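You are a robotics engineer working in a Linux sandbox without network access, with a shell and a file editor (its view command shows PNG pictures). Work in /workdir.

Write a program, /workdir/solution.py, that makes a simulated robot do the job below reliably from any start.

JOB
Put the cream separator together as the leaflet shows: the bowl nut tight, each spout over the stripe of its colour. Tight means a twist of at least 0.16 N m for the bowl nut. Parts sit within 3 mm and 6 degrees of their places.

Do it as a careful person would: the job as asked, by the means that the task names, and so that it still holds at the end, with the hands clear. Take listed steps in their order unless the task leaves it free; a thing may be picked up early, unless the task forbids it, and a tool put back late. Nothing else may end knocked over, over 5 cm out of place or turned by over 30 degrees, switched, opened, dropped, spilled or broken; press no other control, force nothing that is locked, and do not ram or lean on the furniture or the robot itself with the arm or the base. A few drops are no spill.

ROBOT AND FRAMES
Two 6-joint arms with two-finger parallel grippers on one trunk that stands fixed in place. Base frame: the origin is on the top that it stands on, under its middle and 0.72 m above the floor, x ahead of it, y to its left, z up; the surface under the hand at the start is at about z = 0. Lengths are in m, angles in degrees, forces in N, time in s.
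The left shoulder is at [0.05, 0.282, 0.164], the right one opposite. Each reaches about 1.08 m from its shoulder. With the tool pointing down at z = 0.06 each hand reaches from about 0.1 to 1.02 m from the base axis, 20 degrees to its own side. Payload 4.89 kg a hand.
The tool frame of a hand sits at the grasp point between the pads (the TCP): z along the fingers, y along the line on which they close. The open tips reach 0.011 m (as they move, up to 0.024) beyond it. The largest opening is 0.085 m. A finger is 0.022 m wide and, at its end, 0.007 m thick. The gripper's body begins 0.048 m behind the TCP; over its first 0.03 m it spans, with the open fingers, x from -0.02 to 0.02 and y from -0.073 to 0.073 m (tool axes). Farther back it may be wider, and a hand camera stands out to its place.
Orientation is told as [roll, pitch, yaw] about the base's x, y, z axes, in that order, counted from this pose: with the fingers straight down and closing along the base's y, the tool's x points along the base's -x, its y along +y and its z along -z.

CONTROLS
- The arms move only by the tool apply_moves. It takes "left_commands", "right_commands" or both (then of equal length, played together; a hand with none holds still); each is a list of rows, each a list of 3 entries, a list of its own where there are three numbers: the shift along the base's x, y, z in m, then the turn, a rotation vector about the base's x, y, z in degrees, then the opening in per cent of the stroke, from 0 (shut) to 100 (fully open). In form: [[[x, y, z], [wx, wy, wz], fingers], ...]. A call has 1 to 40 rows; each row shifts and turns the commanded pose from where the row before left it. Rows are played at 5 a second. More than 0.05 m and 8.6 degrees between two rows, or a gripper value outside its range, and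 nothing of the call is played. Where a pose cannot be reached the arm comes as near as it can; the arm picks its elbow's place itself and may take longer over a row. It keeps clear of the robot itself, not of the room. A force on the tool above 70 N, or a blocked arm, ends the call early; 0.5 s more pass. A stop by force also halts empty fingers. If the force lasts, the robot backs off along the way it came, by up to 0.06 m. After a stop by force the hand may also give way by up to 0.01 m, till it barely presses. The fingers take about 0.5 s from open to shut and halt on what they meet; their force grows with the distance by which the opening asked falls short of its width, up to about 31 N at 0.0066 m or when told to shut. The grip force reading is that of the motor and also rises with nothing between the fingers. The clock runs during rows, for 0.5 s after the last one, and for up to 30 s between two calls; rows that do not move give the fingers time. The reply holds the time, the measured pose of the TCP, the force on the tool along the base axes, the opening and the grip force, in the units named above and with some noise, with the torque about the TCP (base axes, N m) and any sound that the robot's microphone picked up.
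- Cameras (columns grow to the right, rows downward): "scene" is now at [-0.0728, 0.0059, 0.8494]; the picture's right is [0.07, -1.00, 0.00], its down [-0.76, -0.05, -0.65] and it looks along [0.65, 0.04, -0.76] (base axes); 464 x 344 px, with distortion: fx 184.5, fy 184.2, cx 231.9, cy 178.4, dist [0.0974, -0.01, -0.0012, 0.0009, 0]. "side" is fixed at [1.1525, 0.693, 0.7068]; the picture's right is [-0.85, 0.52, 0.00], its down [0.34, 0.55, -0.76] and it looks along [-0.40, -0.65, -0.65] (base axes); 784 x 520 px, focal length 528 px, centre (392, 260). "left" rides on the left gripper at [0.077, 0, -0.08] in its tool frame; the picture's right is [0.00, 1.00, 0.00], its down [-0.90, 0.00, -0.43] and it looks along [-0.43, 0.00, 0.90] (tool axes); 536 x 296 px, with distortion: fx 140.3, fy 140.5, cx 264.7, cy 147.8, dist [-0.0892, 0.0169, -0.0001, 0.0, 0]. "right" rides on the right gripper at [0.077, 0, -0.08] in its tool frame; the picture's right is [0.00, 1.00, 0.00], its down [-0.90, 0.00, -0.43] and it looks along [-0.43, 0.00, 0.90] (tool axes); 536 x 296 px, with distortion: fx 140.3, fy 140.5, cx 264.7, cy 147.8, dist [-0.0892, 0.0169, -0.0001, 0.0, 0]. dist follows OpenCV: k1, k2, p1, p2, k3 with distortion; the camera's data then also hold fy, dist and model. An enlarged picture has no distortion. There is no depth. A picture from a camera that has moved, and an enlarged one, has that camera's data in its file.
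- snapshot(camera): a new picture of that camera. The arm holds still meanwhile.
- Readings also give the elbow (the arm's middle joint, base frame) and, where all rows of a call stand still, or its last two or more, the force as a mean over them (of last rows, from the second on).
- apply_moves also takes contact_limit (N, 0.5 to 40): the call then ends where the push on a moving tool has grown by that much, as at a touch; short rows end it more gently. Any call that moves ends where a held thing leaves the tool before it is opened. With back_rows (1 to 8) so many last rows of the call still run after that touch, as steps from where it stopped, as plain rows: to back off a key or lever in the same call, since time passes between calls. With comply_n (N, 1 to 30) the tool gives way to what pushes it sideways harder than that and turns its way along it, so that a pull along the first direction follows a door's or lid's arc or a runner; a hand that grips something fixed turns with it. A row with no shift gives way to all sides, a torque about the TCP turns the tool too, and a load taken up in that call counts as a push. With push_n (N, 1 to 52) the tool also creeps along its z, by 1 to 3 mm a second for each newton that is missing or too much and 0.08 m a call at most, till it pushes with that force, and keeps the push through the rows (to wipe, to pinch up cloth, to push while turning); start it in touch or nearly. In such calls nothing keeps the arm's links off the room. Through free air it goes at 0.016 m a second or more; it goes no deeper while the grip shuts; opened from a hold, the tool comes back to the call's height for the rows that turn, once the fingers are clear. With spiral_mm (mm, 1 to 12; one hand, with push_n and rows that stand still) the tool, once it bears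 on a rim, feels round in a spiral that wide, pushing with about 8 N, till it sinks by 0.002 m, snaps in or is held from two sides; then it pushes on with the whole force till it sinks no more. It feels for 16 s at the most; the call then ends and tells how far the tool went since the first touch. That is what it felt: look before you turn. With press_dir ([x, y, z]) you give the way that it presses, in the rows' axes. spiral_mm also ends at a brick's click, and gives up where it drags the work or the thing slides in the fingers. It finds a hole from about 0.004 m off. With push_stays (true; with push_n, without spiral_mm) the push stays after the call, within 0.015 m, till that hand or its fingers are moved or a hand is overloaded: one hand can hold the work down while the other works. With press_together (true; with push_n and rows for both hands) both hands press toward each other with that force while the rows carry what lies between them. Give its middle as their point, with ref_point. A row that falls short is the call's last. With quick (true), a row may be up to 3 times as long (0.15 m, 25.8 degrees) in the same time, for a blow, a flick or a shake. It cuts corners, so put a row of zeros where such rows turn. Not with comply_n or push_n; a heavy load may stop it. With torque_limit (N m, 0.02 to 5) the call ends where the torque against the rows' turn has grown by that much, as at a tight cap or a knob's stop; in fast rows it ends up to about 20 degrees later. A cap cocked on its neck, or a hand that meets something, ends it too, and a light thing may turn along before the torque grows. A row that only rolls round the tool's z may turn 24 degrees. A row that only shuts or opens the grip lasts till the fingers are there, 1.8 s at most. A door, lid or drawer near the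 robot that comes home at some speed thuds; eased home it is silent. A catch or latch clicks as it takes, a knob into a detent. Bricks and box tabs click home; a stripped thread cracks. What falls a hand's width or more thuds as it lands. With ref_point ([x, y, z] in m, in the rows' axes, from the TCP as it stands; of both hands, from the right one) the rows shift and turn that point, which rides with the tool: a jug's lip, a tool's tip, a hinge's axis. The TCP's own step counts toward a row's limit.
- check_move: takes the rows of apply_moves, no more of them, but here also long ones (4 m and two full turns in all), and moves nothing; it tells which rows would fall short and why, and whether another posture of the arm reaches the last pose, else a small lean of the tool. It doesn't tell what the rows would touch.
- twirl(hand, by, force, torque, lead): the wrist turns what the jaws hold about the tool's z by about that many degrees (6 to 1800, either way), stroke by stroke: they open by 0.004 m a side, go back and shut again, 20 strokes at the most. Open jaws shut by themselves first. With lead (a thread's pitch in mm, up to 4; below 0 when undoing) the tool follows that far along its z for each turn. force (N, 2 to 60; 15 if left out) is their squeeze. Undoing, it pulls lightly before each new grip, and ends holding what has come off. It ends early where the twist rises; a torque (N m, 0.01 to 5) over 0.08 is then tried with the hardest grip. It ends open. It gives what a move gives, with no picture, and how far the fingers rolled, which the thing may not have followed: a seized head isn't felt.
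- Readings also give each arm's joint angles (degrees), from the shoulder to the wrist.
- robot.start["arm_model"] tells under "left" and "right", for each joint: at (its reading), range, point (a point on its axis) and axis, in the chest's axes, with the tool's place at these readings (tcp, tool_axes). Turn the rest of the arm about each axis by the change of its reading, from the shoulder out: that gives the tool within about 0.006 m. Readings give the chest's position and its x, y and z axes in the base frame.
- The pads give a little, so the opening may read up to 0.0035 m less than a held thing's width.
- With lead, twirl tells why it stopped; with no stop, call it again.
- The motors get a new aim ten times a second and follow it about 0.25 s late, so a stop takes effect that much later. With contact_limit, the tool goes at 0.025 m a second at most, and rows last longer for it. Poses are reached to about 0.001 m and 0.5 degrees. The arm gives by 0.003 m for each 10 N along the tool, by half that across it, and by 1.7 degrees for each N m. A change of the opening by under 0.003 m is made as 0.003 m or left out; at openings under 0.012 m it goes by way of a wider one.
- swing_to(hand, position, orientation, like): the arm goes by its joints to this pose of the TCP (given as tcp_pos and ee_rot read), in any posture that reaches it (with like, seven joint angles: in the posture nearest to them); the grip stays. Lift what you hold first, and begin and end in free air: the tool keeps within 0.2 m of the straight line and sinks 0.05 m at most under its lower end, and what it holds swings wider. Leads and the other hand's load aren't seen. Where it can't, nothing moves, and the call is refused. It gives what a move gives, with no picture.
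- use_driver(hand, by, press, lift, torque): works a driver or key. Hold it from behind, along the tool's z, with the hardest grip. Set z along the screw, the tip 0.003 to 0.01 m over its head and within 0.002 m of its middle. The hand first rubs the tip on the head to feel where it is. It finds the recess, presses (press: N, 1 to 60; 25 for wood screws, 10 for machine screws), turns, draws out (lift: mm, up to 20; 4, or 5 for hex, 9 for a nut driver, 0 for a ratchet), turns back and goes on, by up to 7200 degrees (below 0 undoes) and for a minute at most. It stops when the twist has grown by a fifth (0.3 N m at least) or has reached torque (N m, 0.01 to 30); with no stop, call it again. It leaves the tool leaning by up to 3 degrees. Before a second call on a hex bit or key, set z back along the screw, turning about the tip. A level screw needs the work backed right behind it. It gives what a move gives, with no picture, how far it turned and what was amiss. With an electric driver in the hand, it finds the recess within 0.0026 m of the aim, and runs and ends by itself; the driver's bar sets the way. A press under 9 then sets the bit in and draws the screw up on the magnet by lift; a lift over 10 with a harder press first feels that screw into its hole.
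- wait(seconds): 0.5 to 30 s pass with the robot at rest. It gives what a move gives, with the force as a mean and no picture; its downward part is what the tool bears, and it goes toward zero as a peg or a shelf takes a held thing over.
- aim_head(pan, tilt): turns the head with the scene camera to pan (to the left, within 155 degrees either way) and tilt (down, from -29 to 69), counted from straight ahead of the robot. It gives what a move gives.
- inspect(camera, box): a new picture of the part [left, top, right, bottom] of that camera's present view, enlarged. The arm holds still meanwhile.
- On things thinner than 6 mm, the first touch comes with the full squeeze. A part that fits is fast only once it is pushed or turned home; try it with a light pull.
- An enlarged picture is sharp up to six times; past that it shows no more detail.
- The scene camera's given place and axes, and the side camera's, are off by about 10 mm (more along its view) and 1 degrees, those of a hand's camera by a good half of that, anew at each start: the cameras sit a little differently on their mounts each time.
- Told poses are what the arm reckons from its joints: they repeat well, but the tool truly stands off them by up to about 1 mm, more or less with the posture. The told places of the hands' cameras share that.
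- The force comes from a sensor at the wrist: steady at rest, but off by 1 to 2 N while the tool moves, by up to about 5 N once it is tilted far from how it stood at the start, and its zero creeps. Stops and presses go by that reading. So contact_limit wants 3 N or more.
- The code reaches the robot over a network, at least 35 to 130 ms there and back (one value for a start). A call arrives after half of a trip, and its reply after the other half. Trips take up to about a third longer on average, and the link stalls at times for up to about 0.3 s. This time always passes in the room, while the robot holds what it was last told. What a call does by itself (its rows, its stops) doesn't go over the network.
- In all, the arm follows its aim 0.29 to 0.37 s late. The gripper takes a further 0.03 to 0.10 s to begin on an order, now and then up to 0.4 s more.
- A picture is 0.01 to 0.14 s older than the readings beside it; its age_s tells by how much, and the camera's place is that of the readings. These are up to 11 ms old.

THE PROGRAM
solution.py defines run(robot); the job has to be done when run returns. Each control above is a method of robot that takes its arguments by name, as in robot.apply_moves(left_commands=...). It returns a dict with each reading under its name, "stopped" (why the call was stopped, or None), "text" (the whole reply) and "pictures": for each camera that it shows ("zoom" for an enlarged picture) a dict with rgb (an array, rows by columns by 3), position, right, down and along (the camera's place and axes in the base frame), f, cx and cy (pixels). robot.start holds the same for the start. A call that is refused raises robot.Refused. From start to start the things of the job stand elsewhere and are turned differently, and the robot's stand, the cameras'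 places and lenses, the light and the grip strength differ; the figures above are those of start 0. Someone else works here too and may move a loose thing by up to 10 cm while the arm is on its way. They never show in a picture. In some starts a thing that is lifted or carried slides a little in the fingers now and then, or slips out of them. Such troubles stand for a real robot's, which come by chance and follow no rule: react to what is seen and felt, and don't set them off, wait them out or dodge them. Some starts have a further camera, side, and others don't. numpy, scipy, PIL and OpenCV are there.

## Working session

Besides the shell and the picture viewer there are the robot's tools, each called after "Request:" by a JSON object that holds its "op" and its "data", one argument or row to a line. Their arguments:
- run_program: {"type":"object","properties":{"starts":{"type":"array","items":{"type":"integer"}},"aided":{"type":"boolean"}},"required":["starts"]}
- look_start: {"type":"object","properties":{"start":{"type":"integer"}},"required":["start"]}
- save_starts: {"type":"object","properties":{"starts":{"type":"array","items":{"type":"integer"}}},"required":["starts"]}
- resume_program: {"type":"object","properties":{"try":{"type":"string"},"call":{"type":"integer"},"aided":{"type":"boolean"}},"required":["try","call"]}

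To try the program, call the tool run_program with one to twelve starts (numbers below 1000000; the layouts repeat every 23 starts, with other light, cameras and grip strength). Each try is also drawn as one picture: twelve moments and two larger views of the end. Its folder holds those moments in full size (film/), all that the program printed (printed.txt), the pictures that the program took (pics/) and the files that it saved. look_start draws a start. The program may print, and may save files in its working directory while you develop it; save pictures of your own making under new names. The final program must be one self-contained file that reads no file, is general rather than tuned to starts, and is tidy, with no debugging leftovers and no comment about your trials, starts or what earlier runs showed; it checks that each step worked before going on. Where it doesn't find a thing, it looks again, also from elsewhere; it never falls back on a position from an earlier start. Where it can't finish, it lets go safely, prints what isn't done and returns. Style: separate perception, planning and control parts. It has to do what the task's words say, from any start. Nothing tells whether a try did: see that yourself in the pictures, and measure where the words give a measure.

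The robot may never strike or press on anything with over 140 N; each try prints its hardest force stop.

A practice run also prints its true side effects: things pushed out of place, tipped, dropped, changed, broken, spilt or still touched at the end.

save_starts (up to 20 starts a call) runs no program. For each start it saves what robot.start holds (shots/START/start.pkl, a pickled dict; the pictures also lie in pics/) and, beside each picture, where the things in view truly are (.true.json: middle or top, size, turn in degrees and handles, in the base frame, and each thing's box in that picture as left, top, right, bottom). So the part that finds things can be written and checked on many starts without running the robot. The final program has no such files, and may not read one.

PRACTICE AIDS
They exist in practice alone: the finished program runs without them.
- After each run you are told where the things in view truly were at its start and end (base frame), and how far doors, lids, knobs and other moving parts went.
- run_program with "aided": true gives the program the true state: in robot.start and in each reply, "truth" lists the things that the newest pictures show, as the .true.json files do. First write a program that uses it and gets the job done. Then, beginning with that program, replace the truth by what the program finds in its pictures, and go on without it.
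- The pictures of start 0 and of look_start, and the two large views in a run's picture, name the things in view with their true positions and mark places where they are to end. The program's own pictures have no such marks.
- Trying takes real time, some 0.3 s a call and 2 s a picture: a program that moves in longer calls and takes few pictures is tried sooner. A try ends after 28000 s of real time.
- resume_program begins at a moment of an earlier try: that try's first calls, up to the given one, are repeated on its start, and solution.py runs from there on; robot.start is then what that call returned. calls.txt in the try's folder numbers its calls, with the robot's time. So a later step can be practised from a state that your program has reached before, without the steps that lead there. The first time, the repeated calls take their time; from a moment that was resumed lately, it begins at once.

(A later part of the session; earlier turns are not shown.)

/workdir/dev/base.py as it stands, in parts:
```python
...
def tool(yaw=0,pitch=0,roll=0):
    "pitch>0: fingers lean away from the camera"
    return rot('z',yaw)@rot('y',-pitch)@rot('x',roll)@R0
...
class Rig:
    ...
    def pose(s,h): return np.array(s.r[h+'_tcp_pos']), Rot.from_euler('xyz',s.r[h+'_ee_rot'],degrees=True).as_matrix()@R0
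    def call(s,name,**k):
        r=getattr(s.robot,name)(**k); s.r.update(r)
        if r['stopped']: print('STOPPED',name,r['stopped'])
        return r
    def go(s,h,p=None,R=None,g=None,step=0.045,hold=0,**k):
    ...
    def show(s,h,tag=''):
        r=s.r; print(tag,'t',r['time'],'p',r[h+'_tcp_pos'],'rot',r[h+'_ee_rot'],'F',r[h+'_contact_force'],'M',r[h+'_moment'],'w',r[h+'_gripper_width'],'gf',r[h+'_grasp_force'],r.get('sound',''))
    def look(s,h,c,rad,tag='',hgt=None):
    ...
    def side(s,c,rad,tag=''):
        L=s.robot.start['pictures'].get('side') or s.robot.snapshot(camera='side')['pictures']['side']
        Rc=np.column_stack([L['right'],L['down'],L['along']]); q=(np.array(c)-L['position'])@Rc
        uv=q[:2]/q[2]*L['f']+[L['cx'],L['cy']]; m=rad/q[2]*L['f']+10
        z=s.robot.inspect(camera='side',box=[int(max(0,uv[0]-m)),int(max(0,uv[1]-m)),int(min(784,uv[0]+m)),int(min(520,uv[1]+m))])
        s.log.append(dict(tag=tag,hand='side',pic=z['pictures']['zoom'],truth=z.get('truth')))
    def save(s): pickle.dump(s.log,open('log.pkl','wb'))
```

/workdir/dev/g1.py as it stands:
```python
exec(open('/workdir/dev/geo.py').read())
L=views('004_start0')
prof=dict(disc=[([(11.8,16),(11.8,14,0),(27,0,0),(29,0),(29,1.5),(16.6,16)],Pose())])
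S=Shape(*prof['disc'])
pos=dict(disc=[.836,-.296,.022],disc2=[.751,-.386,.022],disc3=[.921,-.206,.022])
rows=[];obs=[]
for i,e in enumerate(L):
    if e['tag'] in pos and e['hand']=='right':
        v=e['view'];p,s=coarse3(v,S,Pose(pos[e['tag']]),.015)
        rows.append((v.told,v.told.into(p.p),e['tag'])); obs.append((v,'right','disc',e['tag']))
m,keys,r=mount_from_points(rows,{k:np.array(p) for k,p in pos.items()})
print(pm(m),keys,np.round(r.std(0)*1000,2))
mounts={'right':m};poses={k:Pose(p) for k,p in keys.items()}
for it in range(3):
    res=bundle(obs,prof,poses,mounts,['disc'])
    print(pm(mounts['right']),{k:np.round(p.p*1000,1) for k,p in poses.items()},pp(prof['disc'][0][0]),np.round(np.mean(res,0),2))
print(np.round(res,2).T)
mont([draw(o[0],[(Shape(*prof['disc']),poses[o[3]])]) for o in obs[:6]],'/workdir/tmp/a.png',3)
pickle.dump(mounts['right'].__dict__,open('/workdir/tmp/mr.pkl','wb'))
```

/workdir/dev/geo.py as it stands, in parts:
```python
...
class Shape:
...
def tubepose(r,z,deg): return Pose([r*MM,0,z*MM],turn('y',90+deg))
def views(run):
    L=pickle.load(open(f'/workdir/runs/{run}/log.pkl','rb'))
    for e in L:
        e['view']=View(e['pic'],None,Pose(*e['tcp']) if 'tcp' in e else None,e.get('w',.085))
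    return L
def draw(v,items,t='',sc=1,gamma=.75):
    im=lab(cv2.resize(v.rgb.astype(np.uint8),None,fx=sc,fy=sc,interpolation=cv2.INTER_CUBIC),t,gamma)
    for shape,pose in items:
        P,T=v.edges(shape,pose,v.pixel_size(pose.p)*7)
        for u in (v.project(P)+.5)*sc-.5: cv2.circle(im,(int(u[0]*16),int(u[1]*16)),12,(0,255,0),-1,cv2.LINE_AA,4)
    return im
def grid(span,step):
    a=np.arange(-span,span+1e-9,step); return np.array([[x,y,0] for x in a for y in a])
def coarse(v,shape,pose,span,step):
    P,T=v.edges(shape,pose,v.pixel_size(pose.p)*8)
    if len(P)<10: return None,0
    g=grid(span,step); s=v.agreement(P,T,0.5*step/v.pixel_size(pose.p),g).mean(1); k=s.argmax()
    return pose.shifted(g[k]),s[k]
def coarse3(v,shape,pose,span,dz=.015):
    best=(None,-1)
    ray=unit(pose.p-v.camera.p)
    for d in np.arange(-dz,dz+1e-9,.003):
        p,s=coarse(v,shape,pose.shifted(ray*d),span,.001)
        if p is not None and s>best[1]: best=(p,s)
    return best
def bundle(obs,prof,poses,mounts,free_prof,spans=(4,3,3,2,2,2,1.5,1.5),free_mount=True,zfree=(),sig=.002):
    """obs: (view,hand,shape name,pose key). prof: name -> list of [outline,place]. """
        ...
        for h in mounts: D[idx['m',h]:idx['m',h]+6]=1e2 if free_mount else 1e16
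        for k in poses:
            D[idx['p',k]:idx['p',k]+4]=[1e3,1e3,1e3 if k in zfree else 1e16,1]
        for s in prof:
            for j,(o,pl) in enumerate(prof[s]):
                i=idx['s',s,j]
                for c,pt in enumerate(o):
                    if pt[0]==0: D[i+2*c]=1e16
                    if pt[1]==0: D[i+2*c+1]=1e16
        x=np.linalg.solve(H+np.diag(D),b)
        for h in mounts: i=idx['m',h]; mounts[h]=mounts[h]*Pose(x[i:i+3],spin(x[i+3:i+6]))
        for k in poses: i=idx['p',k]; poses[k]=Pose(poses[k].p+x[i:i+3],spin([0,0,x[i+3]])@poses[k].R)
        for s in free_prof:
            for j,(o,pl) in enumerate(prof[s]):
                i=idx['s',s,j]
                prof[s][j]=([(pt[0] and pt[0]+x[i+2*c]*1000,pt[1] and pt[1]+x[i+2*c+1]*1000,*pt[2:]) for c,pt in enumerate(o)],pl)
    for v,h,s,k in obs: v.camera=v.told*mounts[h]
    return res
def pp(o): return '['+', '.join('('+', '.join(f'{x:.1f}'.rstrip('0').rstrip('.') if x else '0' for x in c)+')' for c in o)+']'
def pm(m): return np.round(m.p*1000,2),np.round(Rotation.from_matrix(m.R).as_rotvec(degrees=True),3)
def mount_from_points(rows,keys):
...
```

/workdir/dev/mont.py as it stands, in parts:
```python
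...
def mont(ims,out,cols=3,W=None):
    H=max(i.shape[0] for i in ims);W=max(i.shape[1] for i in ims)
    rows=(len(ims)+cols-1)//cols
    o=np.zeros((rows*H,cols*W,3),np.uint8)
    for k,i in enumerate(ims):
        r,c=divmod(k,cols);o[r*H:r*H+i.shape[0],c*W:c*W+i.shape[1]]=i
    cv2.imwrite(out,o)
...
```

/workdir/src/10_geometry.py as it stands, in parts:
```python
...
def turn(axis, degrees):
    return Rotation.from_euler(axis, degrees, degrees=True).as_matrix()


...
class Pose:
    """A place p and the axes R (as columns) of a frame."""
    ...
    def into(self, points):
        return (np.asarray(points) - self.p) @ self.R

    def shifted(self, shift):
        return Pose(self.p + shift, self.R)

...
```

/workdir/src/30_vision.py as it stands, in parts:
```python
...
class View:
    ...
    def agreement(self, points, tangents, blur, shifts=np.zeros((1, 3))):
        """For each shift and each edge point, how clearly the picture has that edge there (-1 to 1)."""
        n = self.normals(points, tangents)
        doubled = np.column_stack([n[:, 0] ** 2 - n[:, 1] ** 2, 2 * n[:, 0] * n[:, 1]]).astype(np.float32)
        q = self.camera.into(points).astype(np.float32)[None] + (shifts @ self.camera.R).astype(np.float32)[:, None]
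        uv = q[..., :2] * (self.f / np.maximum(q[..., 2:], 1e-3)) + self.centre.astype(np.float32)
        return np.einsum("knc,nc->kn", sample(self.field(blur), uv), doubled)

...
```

View /workdir/tmp/a.png

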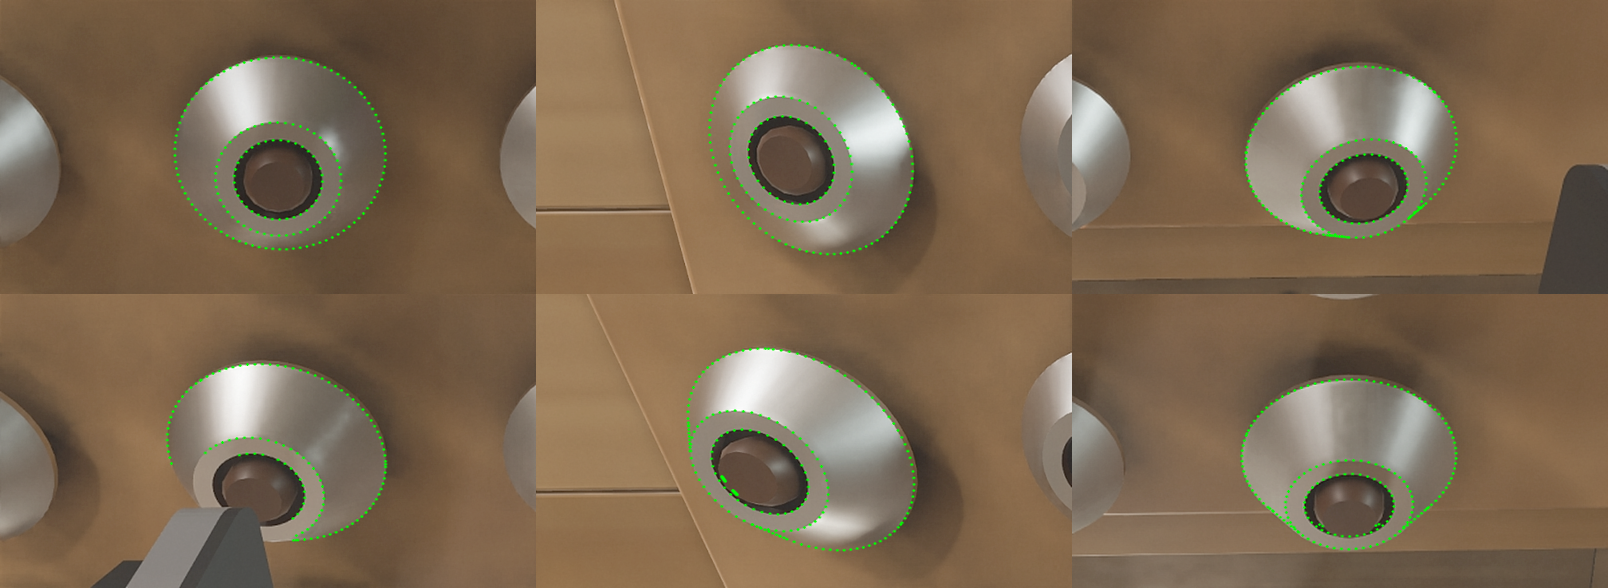

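```bash
cd /workdir; python3 - <<'E'
s=open('dev/geo.py').read()
s=s.replace("if pt[1]==0: D[i+2*c+1]=1e16","if (pt[1]==0 and s!='disc') or (s=='disc' and pt[1]==16): D[i+2*c+1]=1e16")
s=s.replace("pt[1] and pt[1]+x[i+2*c+1]*1000","round(pt[1]+x[i+2*c+1]*1000,3)")
s+='''
def rzmap(vs,c,rs,zs,blur=.7):
    phi=np.linspace(0,2*np.pi,60,endpoint=False); acc=np.zeros((len(zs),len(rs))); cnt=acc+1e-9
    for v in vs:
        for j,r in enumerate(rs):
            P=np.c_[r*np.cos(phi),r*np.sin(phi),phi*0]+[c[0],c[1],0]; T=np.c_[-np.sin(phi),np.cos(phi),phi*0]
            acc[:,j]+=v.agreement(P+[0,0,zs.mean()],T,blur,(zs-zs.mean())[:,None]*UP).mean(1)
    return acc/len(vs)
def rzpic(vs,c,rmax,zmax,name,z0=.01):
    rs=np.arange(.002,rmax,.00025); zs=np.arange(z0-.003,z0+zmax,.0005); M=rzmap(vs,c,rs,zs)
    from scipy.ndimage import maximum_filter
    pk=(M==maximum_filter(M,(7,5)))&(M>.35*M.max()); i,j=np.nonzero(pk); o=np.argsort(-M[i,j])[:12]
    print(name,np.round(c,4),' '.join(f'({rs[j[k]]*1000:.1f},{(zs[i[k]]-z0)*1000:.1f}):{M[i[k],j[k]]:.2f}' for k in o))
    im=cv2.applyColorMap((np.clip(M[::-1]/M.max(),0,1)*255).astype(np.uint8),cv2.COLORMAP_INFERNO)
    im=cv2.resize(im,None,fx=1,fy=2); cv2.putText(im,name,(2,12),0,.4,(255,255,255)); return im
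'''
open('dev/geo.py','w').write(s)
E
python3 dev/g1.py | sed -n 4p
cat > dev/g2.py <<'E'
exec(open('/workdir/dev/geo.py').read())
L=views('004_start0')
m=Pose(**pickle.load(open('/workdir/tmp/mr.pkl','rb')))
def V(t,h='right'): return [e['view'] for e in L if e['tag']==t and e['hand']==h]
for e in L:
    if e['hand']=='right': e['view'].camera=e['view'].told*m
def centre(vs,c,rs,zs,span):
    for step in (span/3,span/9,span/27):
        g=grid(step*3,step)[:,:2]+c; s=[rzmap(vs,q,rs,zs,1.5).max() for q in g]; c=g[np.argmax(s)]
    return c
ims=[]
cb=centre(V('base'),np.array([.731,0]),np.arange(.038,.048,.001),np.arange(.06,.1,.001),.009)
cn=centre(V('nut'),np.array([.89,-.065]),np.arange(.004,.015,.001),np.arange(.015,.03,.001),.018)
for n,c,r,z,z0 in [('foot',[.6645,-.1317],.04,.1,.01),('dist',[.8225,-.1247],.03,.062,.01),('hood',[.6563,-.2707],.04,.07,.01),('green',[.7514,-.2055],.033,.032,.022),('ring',[.6563,-.3856],.04,.01,.022),('base',cb,.08,.1,.01),('nut',cn,.02,.02,.01)]:
    ims.append(rzpic(V(n),c,r,z,n,z0))
mont(ims,'/workdir/tmp/a.png',4)
E
python3 dev/g2.py
```

```text
(array([-2.91, -2.06, 11.02]), array([0.315, 0.532, 0.547])) {'disc': array([ 836.5, -295.5,   22. ]), 'disc2': array([ 751.4, -385.6,   22. ]), 'disc3': array([ 921.7, -205.5,   22. ])} [(11.6, 16), (11.4, 15.2, 0), (27.1, -0.1, 0), (28.4, -1.2), (29.1, 1.5), (16.5, 16)] [  0.39   0.72 342.14]
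foot [ 0.6645 -0.1317] (36.3,15.0):0.69 (29.0,17.0):0.56 (27.0,19.5):0.45 (5.0,95.5):0.39 (6.0,80.5):0.28 (36.0,-0.5):0.27
dist [ 0.8225 -0.1247] (6.5,57.5):0.94 (9.0,57.5):0.69 (26.0,1.0):0.66 (16.3,14.5):0.49 (11.0,52.0):0.39
hood [ 0.6563 -0.2707] (6.8,63.0):0.85 (19.5,62.0):0.78 (18.5,63.0):0.69 (35.5,34.0):0.66 (19.5,51.0):0.43
green [ 0.7514 -0.2055] (11.5,26.5):0.94 (29.0,1.0):0.84 (14.8,26.5):0.75 (7.0,19.5):0.74 (16.5,15.5):0.54 (9.0,17.0):0.47 (15.0,16.0):0.40
ring [ 0.6563 -0.3856] (35.5,4.0):0.88 (30.0,4.0):0.87 (29.0,1.5):0.74 (31.0,8.5):0.37 (33.0,9.0):0.35
base [ 0.7213 -0.011 ] (41.8,76.0):0.75 (44.3,73.5):0.70 (53.8,70.0):0.66 (4.0,75.5):0.44 (61.5,60.5):0.42 (56.8,67.5):0.39 (69.8,9.5):0.37 (71.5,-0.0):0.33 (71.3,-3.0):0.33 (67.8,-3.0):0.29 (4.8,83.0):0.27
nut [ 0.88  -0.055] (6.3,13.0):0.84 (14.8,13.0):0.71 (14.5,-0.0):0.41
```

View /workdir/tmp/a.png

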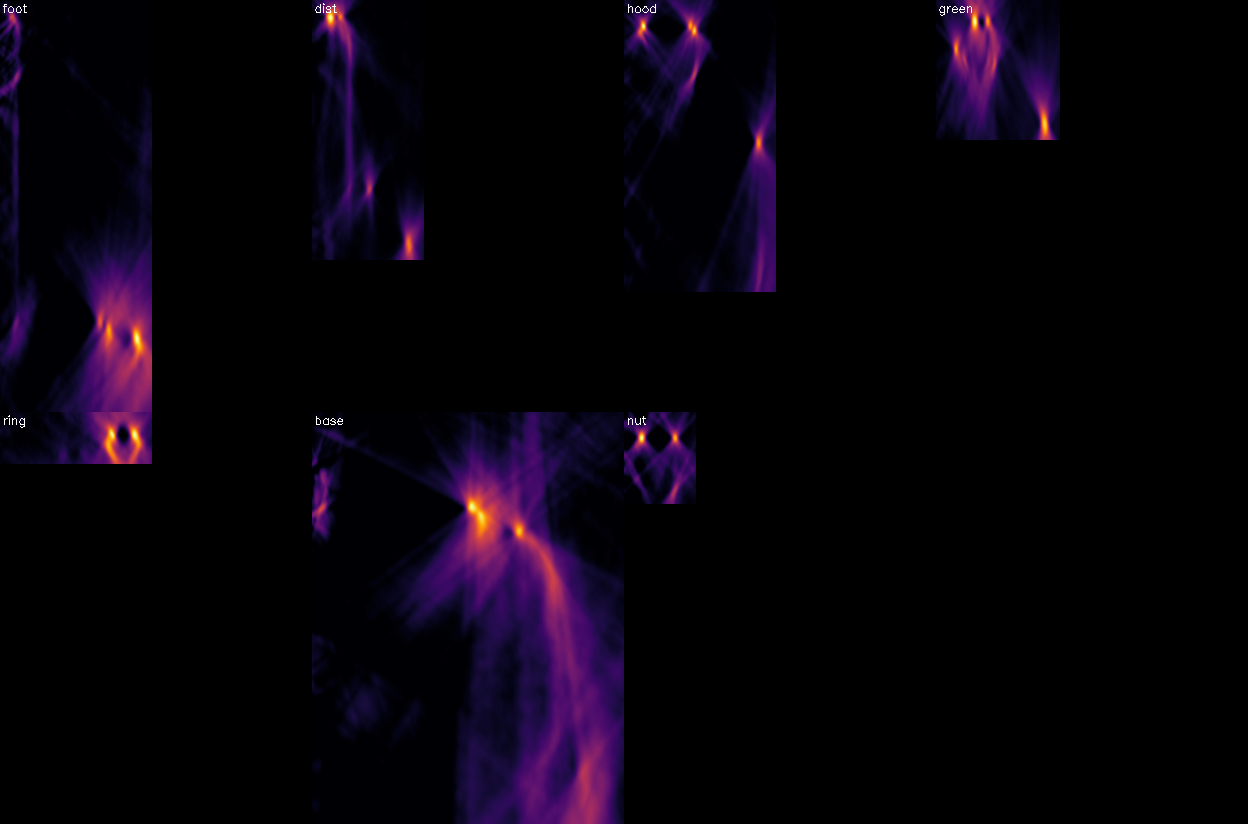

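```bash
cd /workdir; sed -i "s/pt\[1\]==16)/pt[1]==16.5)/" dev/geo.py; cat > dev/prof0.py <<'E'
prof=dict(
 disc=[([(11.6,16.5),(11.6,14.5,0),(26,0,0),(29,0),(29,2),(16.5,16.5)],Pose())],
 foot=[([(0,0),(15,0,0),(15,10,0),(36,10),(36,15.5),(29,15.5,0),(29,18),(27,20),(6,20,0),(6,81),(6,94,0),(5,96),(0,96)],Pose())],
 dist=[([(6.5,0,0),(26,0),(26,2),(16.3,15),(11,15,0),(11,52.5,0),(9,58),(6.5,58)],Pose())],
 hood=[([(33,0,0),(35.5,0),(35.5,34.5),(19.5,51.5),(19.5,62.7),(18.5,63.7),(6.8,63.7),(6.8,60,0),(17,60,0),(17,50,0),(33,33,0)],Pose())],
 green=[([(26,0,0),(29,0),(29,2),(16.5,16.5),(14.8,16.5,0),(14.8,27),(11.6,27),(11.6,14.5,0)],Pose())],
 ring=[([(30,0),(35.5,0),(35.5,4.6),(30,4.6)],Pose())],
 nut=[([(6.3,0),(14.8,0),(14.8,13.5),(6.3,13.5)],Pose())],
 base=[([(0,0),(70,0),(70,10),(66,14,0),(61.5,60,0),(58,67,0),(53.8,70.5),(44.3,70.5,0),(44.3,74),(41.8,76.5),(4.2,76.5,0),(4.2,87,0),(2.5,91,0),(0,91)],Pose())],
)
E
cat > dev/g3.py <<'E'
exec(open('/workdir/dev/geo.py').read());exec(open('/workdir/dev/prof0.py').read())
L=views('004_start0')
mounts={'right':Pose(**pickle.load(open('/workdir/tmp/mr.pkl','rb')))}
mounts['right']=mounts['right'].shifted([0,.0002,-.0005])
pos=dict(disc=[.8365,-.2955,.022],disc2=[.7514,-.3856,.022],disc3=[.9217,-.2055,.022],foot=[.6645,-.1317,.01],dist=[.8225,-.1247,.01],hood=[.6563,-.2707,.01],green=[.7514,-.2055,.022],ring=[.6563,-.3856,.022],base=[.7213,-.011,.01],nut=[.88,-.055,.01])
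poses={k:Pose(p) for k,p in pos.items()}
rows=[]
for i,e in enumerate(L):
    if e['tag'] in pos and e['hand']=='left':
        v=e['view'];p,s=coarse3(v,Shape(*prof[e['tag']]),Pose(pos[e['tag']]),.015)
        if s>.3: rows.append((v.told,v.told.into(p.p),e['tag']))
m,keys,r=mount_from_points(rows,{k:np.array(pos[k]) for k in ('base','nut','dist')})
print(len(rows),pm(m),keys,np.round(r.std(0)*1000,2)); mounts['left']=m
obs=[(e['view'],e['hand'],e['tag'].rstrip('23'),e['tag']) for e in L if e['tag'] in pos and e['hand']!='side']
for it in range(2):
    res=bundle(obs,prof,poses,mounts,list(prof))
print(pm(mounts['right']),pm(mounts['left']),{k:np.round(p.p*1000,1) for k,p in poses.items()},np.round(np.mean(res,0),2))
for s in prof: print(s,pp(prof[s][0][0]))
pickle.dump({h:m.__dict__ for h,m in mounts.items()},open('/workdir/tmp/mm.pkl','wb'))
def V(t,h='left'): return [e['view'] for e in L if e['tag']==t and e['hand']==h]
for e in L:
    if e['hand']=='left': e['view'].camera=e['view'].told*mounts['left']
def centre(vs,c,rs,zs,span):
    for step in (span/3,span/9,span/27):
        g=grid(step*3,step)[:,:2]+c; s=[rzmap(vs[:6],q,rs,zs,1.5).max() for q in g]; c=g[np.argmax(s)]
    return c
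ims=[]
for n,c,r0,r1,z0,z1 in [('blue',[.726,.139],.042,.05,.09,.1),('tank',[.681,.34],.088,.094,.085,.095),('stand',[.635,.19],.02,.03,.03,.05),('float',[.92,.06],.035,.043,.012,.03),('chamber',[.925,.175],.042,.05,.04,.065),('yellow',[.92,.34],.042,.05,.03,.05)]:
    c=centre(V(n),np.array(c),np.arange(r0,r1,.001),np.arange(z0,z1,.001),.018)
    ims.append(rzpic(V(n),c,r1+.004,z1,n))
mont(ims,'/workdir/tmp/a.png',3)
E
python3 dev/g3.py
```

```text
14 (array([ 0.26, -2.14,  2.75]), array([ 0.057,  1.066, -0.16 ])) {'base': array([ 0.72128723, -0.01060581,  0.01      ]), 'nut': array([ 0.88073495, -0.05560999,  0.01      ]), 'dist': array([ 0.82227718, -0.12565512,  0.01      ])} [0.42 0.19 0.41]
(array([-2.97, -2.01, 10.58]), array([0.273, 0.537, 0.528])) (array([ 1.7 , -3.33,  3.87]), array([-0.178,  0.876, -0.107])) {'disc': array([ 836.5, -295.5,   22. ]), 'disc2': array([ 751.5, -385.6,   22. ]), 'disc3': array([ 921.6, -205.5,   22. ]), 'foot': array([ 664.4, -131.9,   10. ]), 'dist': array([ 822.4, -125. ,   10. ]), 'hood': array([ 656.3, -270.6,   10. ]), 'green': array([ 751.4, -205.5,   22. ]), 'ring': array([ 656.5, -385.7,   22. ]), 'base': array([721.2, -10.4,  10. ]), 'nut': array([880.4, -54.8,  10. ])} [  0.38   0.72 325.58]
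disc [(11.6, 16.5), (11.2, 15.4, 0), (26.6, 0.5, 0), (28.4, -0.6), (29, 2), (16.5, 16.5)]
foot [(0, 0), (15, 0, 0), (15, 10, 0), (35.7, 11), (36.1, 15.6), (29.1, 15.5, 0), (29, 17.7), (27, 19.7), (5.8, 20, 0), (5.8, 80.7), (6, 93, 0), (5, 96), (0, 96)]
dist [(8.7, 0, 0), (25.9, 0), (26, 2), (16.2, 15.1), (10.9, 15, 0), (11, 52, 0), (9, 58.1), (6.5, 58.1)]
hood [(33, 0, 0), (35.6, 0), (35.5, 34.6), (19.4, 51.5), (19.5, 62.6), (18.5, 63.8), (6.7, 63.8), (5.8, 60.1, 0), (17, 60, 0), (17, 50, 0), (33, 33, 0)]
green [(26, 0, 0), (28.8, 0), (29, 1.5), (16.5, 16), (15, 16.5, 0), (14.8, 26.8), (11.6, 26.8), (8.9, 14.8, 0)]
ring [(29.8, 0), (35.6, 0), (35.5, 4.8), (29.9, 4.8)]
nut [(6.4, 0), (14.6, 0), (14.7, 13.2), (6.3, 13.2)]
base [(0, 0), (67.7, 0), (70.1, 9.8), (62.3, 13.8, 0), (62, 58.2, 0), (56, 66.5, 0), (54, 70.2), (44.2, 70.5, 0), (44.6, 71.1), (42.1, 76.3), (4.6, 76.5, 0), (4.5, 85.7, 0), (0.5, 89.7, 0), (0, 91)]
blue [0.7267 0.1377] (46.8,86.5):0.69 (24.3,83.0):0.50 (43.0,80.5):0.43 (32.5,75.0):0.39 (34.0,72.0):0.39 (35.0,73.0):0.39 (48.8,60.0):0.38 (30.0,79.5):0.37 (48.5,57.0):0.37 (27.5,79.0):0.37 (27.8,91.0):0.29 (28.0,88.5):0.29
tank [0.6823 0.3407] (9.5,33.5):0.74 (90.0,80.5):0.73 (6.0,28.5):0.55 (12.3,12.5):0.44 (48.5,11.0):0.43 (8.8,4.5):0.33 (13.3,21.0):0.32 (5.8,1.5):0.27
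stand [0.6363 0.1947] (5.8,28.5):0.82 (24.0,28.0):0.73
float [0.908  0.0473] (39.0,11.0):0.79 (8.3,27.0):0.46 (5.8,29.0):0.40 (8.0,13.5):0.30
chamber [0.9083 0.165 ] (48.5,44.5):0.60 (45.0,44.5):0.50 (48.5,6.5):0.47 (46.8,47.5):0.41 (45.8,7.0):0.31 (45.0,11.0):0.31 (44.3,13.5):0.31 (42.5,39.5):0.28 (40.5,29.0):0.26 (43.3,36.0):0.25 (38.5,32.0):0.25 (42.0,11.5):0.24
yellow [0.91  0.314] (35.8,-1.5):0.41 (40.3,-3.0):0.38 (41.3,-3.0):0.38 (33.0,5.0):0.36 (40.3,3.5):0.35 (40.3,19.0):0.34 (51.5,10.5):0.33 (49.3,14.0):0.32 (28.3,0.5):0.31 (49.8,3.0):0.29 (47.3,8.5):0.28 (46.0,11.5):0.27
```

View /workdir/tmp/a.png

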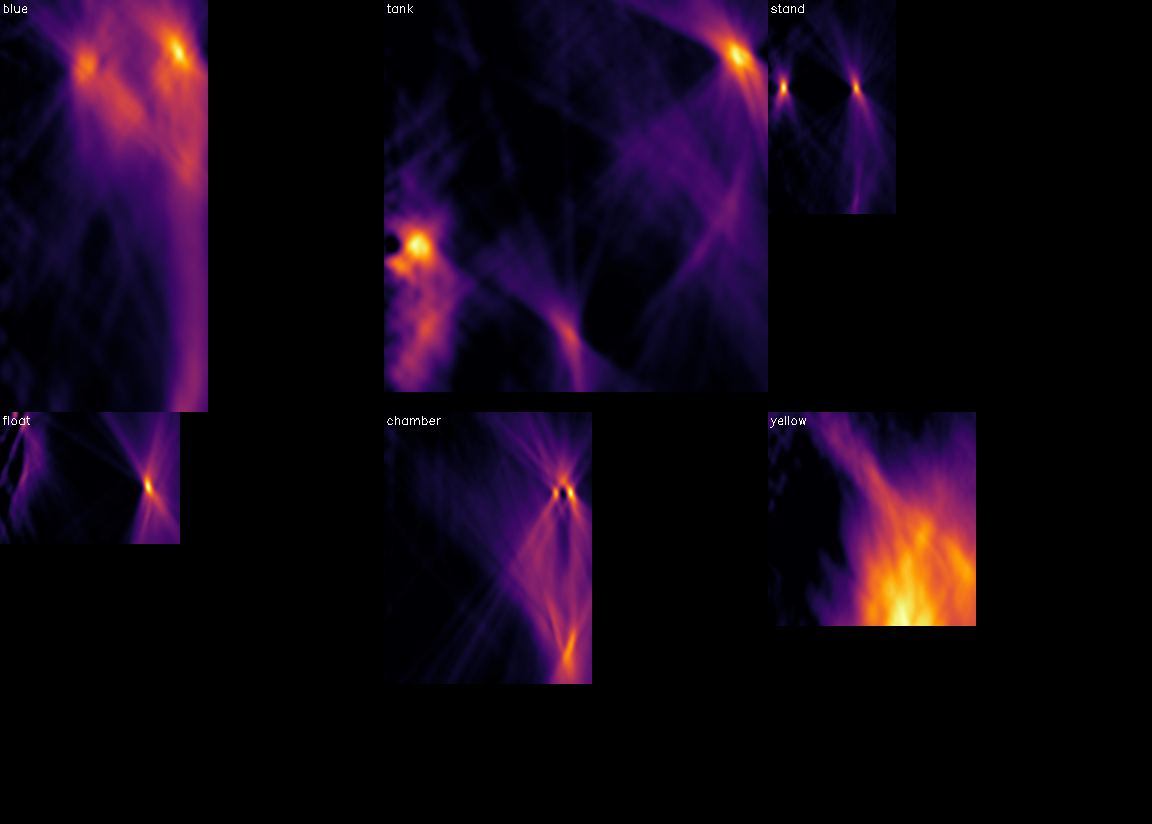

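```bash
cd /workdir; cat > dev/prof0.py <<'E'
prof=dict(
 disc=[([(11.6,16.5),(11.6,14.5,0),(26,0,0),(29,0),(29,2),(16.5,16.5)],Pose())],
 foot=[([(0,0),(15,0,0),(15,10,0),(36,11),(36,15.6),(29,15.6,0),(29,17.7),(27,19.7),(5.8,19.7,0),(5.8,80.7),(6,93,0),(5,96),(0,96)],Pose())],
 dist=[([(6.5,0,0),(26,0),(26,2),(16.3,15),(11,15,0),(11,52,0),(9,58),(6.5,58)],Pose())],
 hood=[([(33,0,0),(35.5,0),(35.5,34.5),(19.5,51.5),(19.5,62.7),(18.5,63.7),(6.8,63.7),(6.8,60,0),(17,60,0),(17,50,0),(33,33,0)],Pose())],
 green=[([(26,0,0),(29,0),(29,2),(16.5,16.5),(14.8,16.5,0),(14.8,27),(11.6,27),(11.6,14.5,0)],Pose())],
 ring=[([(30,0),(35.5,0),(35.5,4.8),(30,4.8)],Pose())],
 nut=[([(6.3,0),(14.7,0),(14.7,13.2),(6.3,13.2)],Pose())],
 base=[([(0,0),(70,0),(70,10),(62.3,13.8,0),(62,58,0),(57.5,66.5,0),(54,70.2),(44.4,70.2,0),(44.4,73,0),(42,76.3),(4.5,76.3,0),(4.5,85.7,0),(2.5,89.7,0),(0,90.5)],Pose())],
 blue=[([(45,0,0),(48.5,0),(48.5,86),(45,86),(45,64,0),(40,64,0),(24.3,83),(24.3,80,0),(40,61,0),(45,61,0)],Pose()),([(0,0),(9.5,0,0),(9.5,70),(0,70)],tubepose(47,73,8))],
 yellow=[([(44,0,0),(44,6,0),(48.5,6),(48.5,32),(45,32),(45,10,0),(38,10,0),(20,26),(20,23,0),(38,7,0),(41,7,0),(41,0,0)],Pose()),([(0,0),(9.5,0,0),(9.5,80),(0,80)],tubepose(47,20,8))],
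 chamber=[([(0,0),(44,0,0),(44,6.5,0),(48.5,6.5),(48.5,44.5),(45,44.5),(45,11),(0,11)],Pose())],
 float=[([(0,0),(39,0),(39,11),(8,13.5),(8,27),(5.8,29),(0,29)],Pose())],
 tank=[([(0,0),(44,0,0),(44,7,0),(52,7,0),(75,25,0),(88,45,0),(92,80),(88.5,80),(85,47,0),(72,27,0),(48.5,11),(11,11,0),(11,33.5),(6.5,33.5),(6.5,11,0),(0,11)],Pose())],
 stand=[([(5.8,0,0),(24,0),(24,28.2),(5.8,28.2)],Pose())],
)
E
cat > dev/g4.py <<'E'
exec(open('/workdir/dev/geo.py').read());exec(open('/workdir/dev/prof0.py').read())
L=views('004_start0')
mounts={h:Pose(**d) for h,d in pickle.load(open('/workdir/tmp/mm.pkl','rb')).items()}
pos=dict(disc=[.8365,-.2955,.022],dist=[.8224,-.125,.01],base=[.7212,-.0104,.01],nut=[.8804,-.0548,.01],blue=[.7267,.1385,.01],tank=[.682,.3407,.01],stand=[.6363,.1947,.01],float=[.908,.0473,.01],chamber=[.9083,.165,.01],yellow=[.9,.3,.01])
poses={k:Pose(p) for k,p in pos.items()}
for e in L:
    if e['hand']!='side': e['view'].camera=e['view'].told*mounts[e['hand']]
def V(t,h='left'): return [e['view'] for e in L if e['tag']==t and e['hand']==h]
for v in V('yellow'):
    p,s=coarse(v,Shape(prof['yellow'][0]),poses['yellow'],.03,.001); print(p.p,s)
p,s=coarse(V('yellow')[0],Shape(prof['yellow'][0]),poses['yellow'],.03,.001)
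poses['yellow']=Pose(p.p,turn('z',90))
rzpic(V('yellow'),p.p[:2],.052,.045,'yellow')
obs=[(e['view'],e['hand'],e['tag'].rstrip('23'),e['tag']) for e in L if e['tag'] in pos and e['hand']!='side']
for it in range(2):
    res=bundle(obs,prof,poses,mounts,['blue','tank','stand','float','chamber','yellow'])
print(pm(mounts['right']),pm(mounts['left']),{k:(np.round(p.p*1000,1),round(p.yaw,1)) for k,p in poses.items()},np.round(np.mean(res,0),2))
ims=[]
for s in ['blue','tank','stand','float','chamber','yellow']:
    print(s,[pp(o) for o,_ in prof[s]])
for i in [87,133,146,99,111,145,101,142,94,98,144,123]:
    ims.append(draw(L[i]['view'],[(Shape(*prof[L[i]['tag']]),poses[L[i]['tag']])],i))
mont(ims,'/workdir/tmp/a.png',3)
pickle.dump({h:m.__dict__ for h,m in mounts.items()},open('/workdir/tmp/mm0.pkl','wb'))
E
python3 dev/g4.py
```

```text
[0.902 0.295 0.01 ] 0.70075953
[0.901 0.295 0.01 ] 0.8340951
[0.901 0.296 0.01 ] 0.69133806
[0.902 0.296 0.01 ] 0.6125032
[0.901 0.295 0.01 ] 0.852186
yellow [0.902 0.295] (20.5,18.0):0.91 (49.0,33.0):0.74 (44.5,33.5):0.72 (46.5,36.5):0.69 (43.3,22.5):0.61 (49.5,7.5):0.60 (43.8,17.0):0.58 (38.8,11.0):0.41 (35.5,13.5):0.39 (34.8,15.5):0.39 (25.5,5.5):0.33 (27.0,-0.5):0.33
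(array([-3.05, -1.77, 10.65]), array([0.338, 0.556, 0.525])) (array([ 1.62, -3.45,  3.99]), array([-0.209,  0.87 , -0.079])) {'disc': (array([ 836.5, -295.5,   22. ]), 0.0), 'dist': (array([ 822.3, -125. ,   10. ]), 0.0), 'base': (array([721.2, -10.4,  10. ]), 0.0), 'nut': (array([880.3, -54.8,  10. ]), 0.0), 'blue': (array([726.1, 139.8,  10. ]), 0.1), 'tank': (array([681.1, 340.3,  10. ]), 0.0), 'stand': (array([636.1, 194.8,  10. ]), 0.0), 'float': (array([908. ,  46.9,  10. ]), 0.0), 'chamber': (array([908.1, 164.9,  10. ]), 0.0), 'yellow': (array([901.1, 294.9,  10. ]), 89.3)} [  0.37   0.68 285.27]
blue ['[(45, 0, 0), (48.5, 0), (48.6, 86.3), (44.7, 86.3), (43.5, 64, 0), (39.2, 63.4, 0), (23.8, 84.5), (23.7, 81.2, 0), (40.7, 61.6, 0), (45, 61, 0)]', '[(0, 0), (9, 0, 0), (9.6, 69.9), (0, 70.3)]']
tank ['[(0, 0), (44, 0, 0), (44, 7, 0), (52, 7, 0), (77, 23.8, 0), (85.3, 40.7, 0), (92.1, 80.5), (88.8, 80.5), (84.8, 47, 0), (72, 27, 0), (48.5, 10.3), (11.2, 11, 0), (11.9, 32.1), (8.2, 32.5), (5.8, 11.1, 0), (0, 11)]']
stand ['[(5.2, 0, 0), (24, 0), (24, 27.9), (5.9, 28)]']
float ['[(0, 0), (37.8, 0), (39, 10.7), (7.9, 13.4), (8, 26.7), (5.9, 28.7), (0, 29)]']
chamber ['[(0, 0), (44, 0, 0), (44, 6.5, 0), (48.6, 6.8), (48.5, 44.6), (44.8, 44.6), (44.8, 11.1), (0, 11)]']
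yellow ['[(44, 0, 0), (44, 6, 0), (48.7, 6.4), (48.6, 34), (44.9, 34.1), (43.2, 10.1, 0), (38, 10, 0), (19.8, 23), (19.9, 23, 0), (38, 7, 0), (41, 7, 0), (41, 0, 0)]', '[(0, 0), (9.4, 0, 0), (8.9, 81.2), (0, 80)]']
```

View /workdir/tmp/a.png

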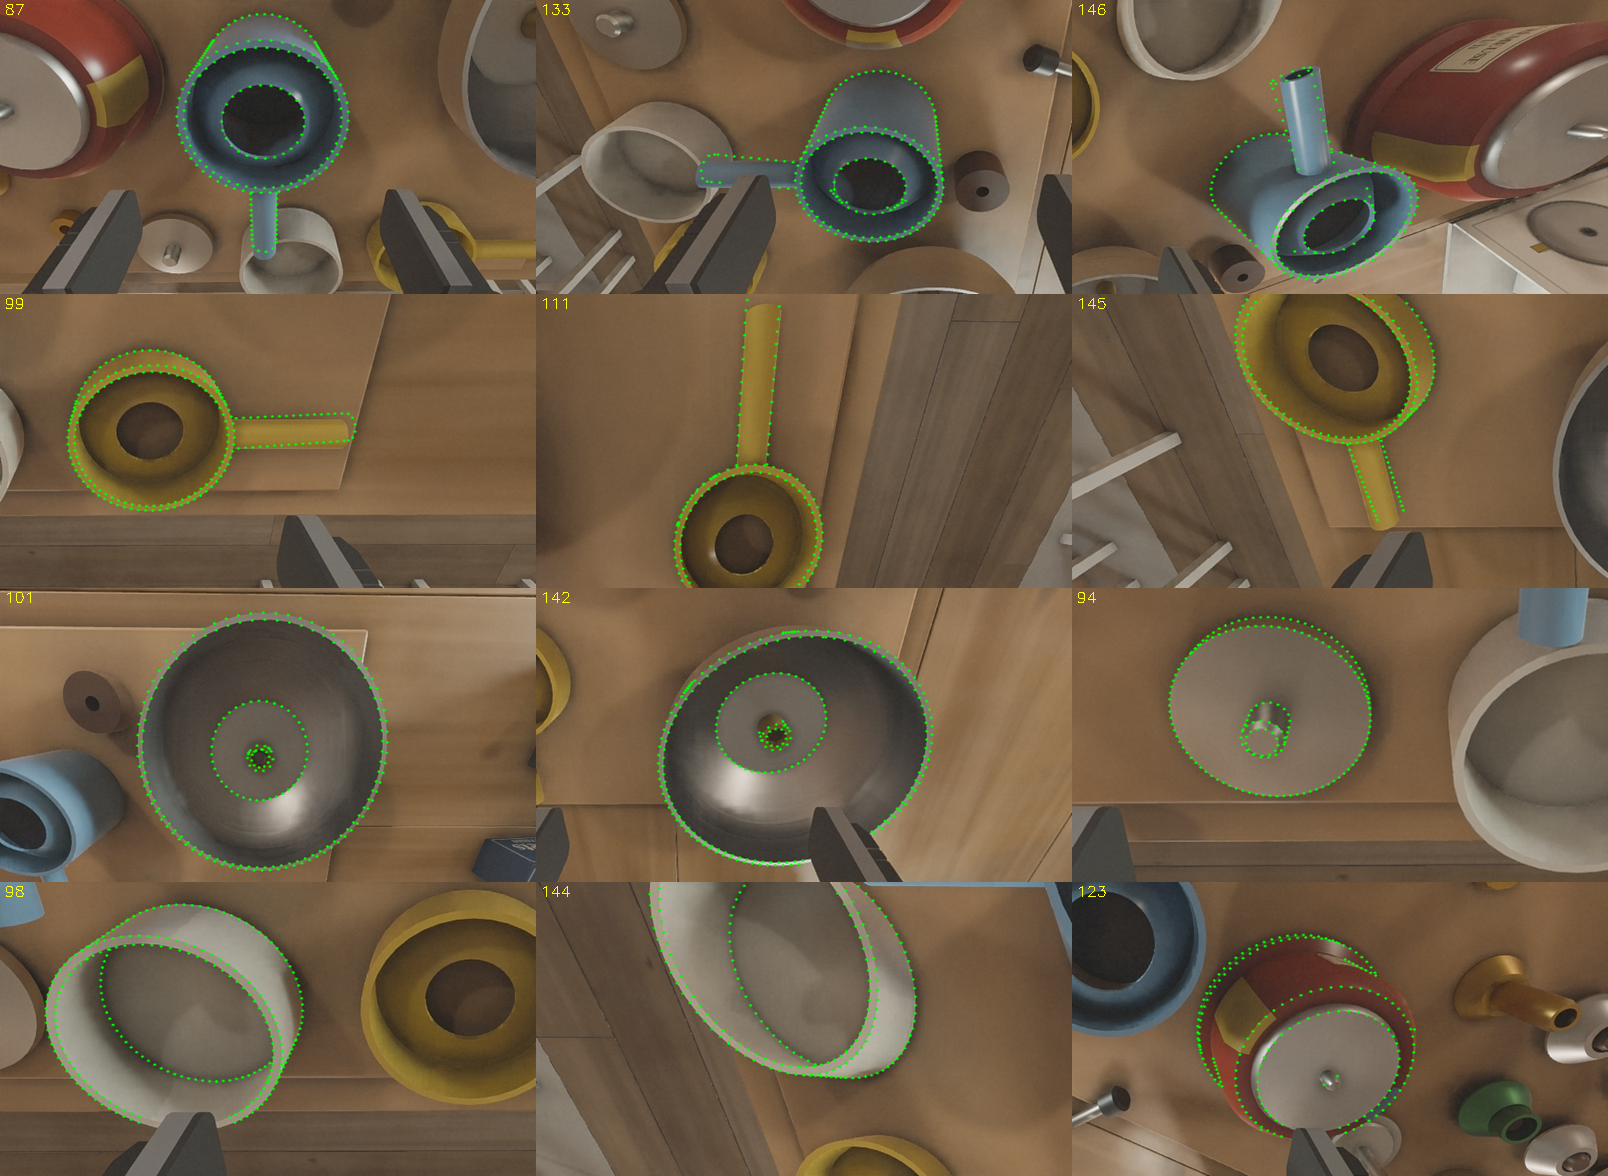

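```bash
cd /workdir
cat > solution.py <<'E'
import sys; sys.path.insert(0,'/workdir/dev')
from base import *
def run(robot):
    g=Rig(robot); h='right'
    Z=[0,0,0]
    g.go(h,[.72,-.25,.29]); g.show(h,'a')
    for i in range(3): g.call('wait',seconds=.5); g.show(h,'wait')
    g.go(h,[.80,-.08,.2]); g.show(h,'b')
    for i in range(3): g.call('apply_moves',right_commands=[[Z,Z,100]]); g.show(h,'zero')
    g.go(h,[.82,-.05,.06],g=0,hold=2); g.show(h,'c')
    for step in (.001,.002,.005):
        r=g.go(h,[.82,-.05,.02],step=step,contact_limit=3); g.show(h,'touch'); print(r['text'][:300] if step==.001 else '')
        g.call('wait',seconds=.5); g.show(h,'wait')
        g.call('apply_moves',right_commands=[[Z,Z,0]]); g.show(h,'zero')
        g.go(h,[.82,-.05,.045],hold=1); g.show(h,'up')
    for o in (30,68):
        g.go(h,[.82,-.05,.042],tool(0),g=o,hold=2); g.show(h,'c')
        r=g.go(h,[.82,-.05,.02],step=.001,contact_limit=3); g.show(h,'touch')
        g.go(h,[.82,-.05,.045],hold=1)
    g.go(h,[.82,-.05,.2])
    for o in (0,10,20,50,68,80,100):
        g.go(h,g=o); g.show(h,o)
        z=robot.inspect(camera=h,box=[130,148,400,296]); g.log.append(dict(tag=f'f{o}',hand=h,pic=z['pictures']['zoom'],tcp=g.pose(h),w=g.r[h+'_gripper_width']))
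    g.go(h,[.6644,-.1319,.17],g=50); g.go(h,[.6644,-.1319,.088],step=.02,hold=1); g.show(h,'at foot')
    g.go(h,g=0); g.show(h,'grip')
    g.go(h,[.6644,-.1319,.2],step=.02,hold=1); g.show(h,'lift')
    g.look(h,np.array([.6644,-.1319,.16]),.04,'held',.04); g.side([.6644,-.1319,.2],.12,'held')
    g.go(h,[.7212,-.0104,.19],hold=2); g.show(h,'over')
    g.look(h,np.array([.7212,-.0104,.12]),.05,'held',.04); g.side([.7212,-.0104,.12],.06,'held')
    g.go(h,[.7212,-.0104,.155],step=.001,contact_limit=4); g.show(h,'down')
    g.side([.7212,-.0104,.12],.06,'down')
    g.go(h,g=50); g.show(h,'open')
    g.go(h,[.7212,-.0104,.23],g=50,hold=1); g.go(h,g=100)
    g.look(h,np.array([.7212,-.0104,.12]),.05,'placed',.05); g.side([.7212,-.0104,.12],.06,'placed')
    g.save()
E
cat > dev/last.sh <<'E'
#!/bin/bash
d=$(ls -d /workdir/runs/* | sort | tail -1); echo $d
E
chmod +x dev/last.sh
```

```text
(no output)
```

Request:
{"op": "run_program", "data": {
  "starts": [0]
}}

```text
start 0: the program ran to its end; ended at 76 s after 58 calls; force stops 0; side effects: none; picture: runs/005_start0/film.png
truly, at the start (base frame, m): bowl foot middle [0.664, -0.132, 0.058], turned -93.0 degrees; brass distributor middle [0.822, -0.125, 0.039], turned -15.0 degrees; cone disc middle [0.921, -0.386, 0.03], turned 90.0 degrees; cone disc middle [0.921, -0.296, 0.03], turned 90.0 degrees; rubber ring middle [0.656, -0.386, 0.025], turned 90.0 degrees; cone disc middle [0.921, -0.206, 0.03], turned 90.0 degrees; cone disc middle [0.836, -0.386, 0.03], turned 90.0 degrees; cone disc middle [0.836, -0.296, 0.03], turned 90.0 degrees; bowl hood middle [0.656, -0.271, 0.042], turned 90.0 degrees; cone disc middle [0.836, -0.206, 0.03], turned 90.0 degrees; cone disc middle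 [0.751, -0.386, 0.03], turned 90.0 degrees; cone disc middle [0.751, -0.296, 0.03], turned 90.0 degrees; milk tank middle [0.681, 0.34, 0.05], turned 68.0 degrees; green top cone middle [0.751, -0.206, 0.036], turned 90.0 degrees; blue milk spout middle [0.76, 0.139, 0.053], turned 0.0 degrees; tap stopper middle [0.571, 0.088, 0.015], turned 72.0 degrees
truly, at the end (base frame, m): bowl foot middle [0.721, -0.011, 0.134], turned -93.0 degrees; brass distributor middle [0.822, -0.125, 0.039], turned -15.0 degrees; cone disc middle [0.921, -0.385, 0.03], turned 90.0 degrees; cone disc middle [0.921, -0.295, 0.03], turned 90.0 degrees; rubber ring middle [0.656, -0.385, 0.025], turned 90.0 degrees; cone disc middle [0.921, -0.205, 0.03], turned 90.0 degrees; cone disc middle [0.836, -0.385, 0.03], turned 90.0 degrees; cone disc middle [0.836, -0.295, 0.03], turned 90.0 degrees; bowl hood middle [0.656, -0.27, 0.042], turned 90.0 degrees; cone disc middle [0.836, -0.205, 0.03], turned 90.0 degrees; cone disc middle [0.751, -0.385, 0.03], turned 90.0 degrees; cone disc middle [0.751, -0.295, 0.03], turned 90.0 degrees; milk tank middle [0.681, 0.34, 0.05], turned 68.0 degrees; green top cone middle [0.751, -0.205, 0.036], turned 90.0 degrees; blue milk spout middle [0.761, 0.14, 0.053], turned 0.0 degrees; tap stopper middle [0.571, 0.088, 0.015], turned 72.0 degrees
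0.0, -0.1] M [-0.01, -0.05, 0.0] w 0.026 gf 0.2 
STOPPED apply_moves stopped in row 12 (right hand): the force on the tool changed by as much as was asked; the commanded pose now lies on the row's line, as far along as the tool got
touch t 37.1 p [0.8206, -0.0502, 0.0341] rot [0.0, -0.3, 0.0] F [-0.3, -0.2, 0.7] M [0.01, -0.06, 0.01] w 0.026 gf 0.1 
c t 39.6 p [0.82, -0.0501, 0.0421] rot [-0.1, 0.2, 0.0] F [-0.1, 0.2, -0.1] M [-0.03, -0.01, -0.01] w 0.058 gf 0.0 
STOPPED apply_moves stopped in row 15 (right hand): the force on the tool changed by as much as was asked; the commanded pose now lies on the row's line, as far along as the tool got
touch t 43.1 p [0.8201, -0.05, 0.0296] rot [0.0, 0.2, 0.0] F [-0.4, 0.0, 0.6] M [0.0, -0.04, 0.01] w 0.058 gf 0.0 
0 t 47.3 p [0.8199, -0.0499, 0.1994] rot [-0.1, 0.2, 0.0] F [-0.3, 0.2, -0.1] M [-0.02, -0.04, -0.02] w 0.0 gf 25.2 
10 t 48.5 p [0.8199, -0.0499, 0.2007] rot [-0.1, 0.2, 0.0] F [-0.8, -0.2, -0.4] M [0.03, -0.1, -0.01] w 0.0081 gf 0.0 
20 t 49.8 p [0.8199, -0.0499, 0.2006] rot [-0.1, 0.2, 0.0] F [-0.8, 0.1, -0.2] M [-0.02, -0.1, -0.02] w 0.0169 gf 0.0 
50 t 51.0 p [0.8199, -0.0499, 0.2006] rot [-0.1, 0.2, 0.0] F [-0.5, 0.4, 0.1] M [-0.06, -0.07, -0.02] w 0.0429 gf 0.0 
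68 t 52.3 p [0.8199, -0.0499, 0.2006] rot [-0.1, 0.2, 0.0] F [-0.8, 0.4, -0.5] M [-0.05, -0.1, -0.02] w 0.058 gf 0.0 
80 t 53.5 p [0.8199, -0.0499, 0.2005] rot [-0.1, 0.2, 0.0] F [-0.6, 0.3, -0.3] M [-0.04, -0.09, -0.02] w 0.0681 gf 0.0 
100 t 54.8 p [0.82, -0.0499, 0.2005] rot [-0.1, 0.2, 0.0] F [-0.7, 0.0, 0.2] M [-0.01, -0.1, -0.02] w 0.0848 gf 0.1 
at foot t 58.5 p [0.6648, -0.1315, 0.088] rot [-0.1, 0.2, 0.0] F [-0.5, 0.2, 0.1] M [-0.02, -0.07, 0.0] w 0.0429 gf 0.0 
grip t 59.8 p [0.6646, -0.1316, 0.0883] rot [-0.1, 0.2, 0.0] F [-1.2, 0.0, 0.7] M [-0.05, 0.02, 0.0] w 0.0117 gf 31.1 
lift t 61.9 p [0.6649, -0.1314, 0.199] rot [-0.1, 0.2, 0.0] F [-0.1, 0.5, -4.5] M [-0.06, -0.01, -0.02] w 0.0117 gf 30.9 
over t 63.9 p [0.7211, -0.0108, 0.1904] rot [0.0, 0.2, 0.0] F [-0.3, -0.3, -3.8] M [0.02, -0.06, 0.0] w 0.0117 gf 30.8 
STOPPED apply_moves stopped in row 30 (right hand): the force on the tool changed by as much as was asked; the commanded pose now lies on the row's line, as far along as the tool got
down t 70.7 p [0.7217, -0.0104, 0.1641] rot [-0.1, 0.2, 0.0] F [-0.2, 0.4, -1.9] M [-0.05, -0.04, 0.01] w 0.0117 gf 30.9 
open t 72.0 p [0.7217, -0.0104, 0.1641] rot [-0.1, 0.2, 0.0] F [-0.1, 0.4, 0.3] M [-0.05, 0.01, 0.0] w 0.0429 gf 0.0
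```

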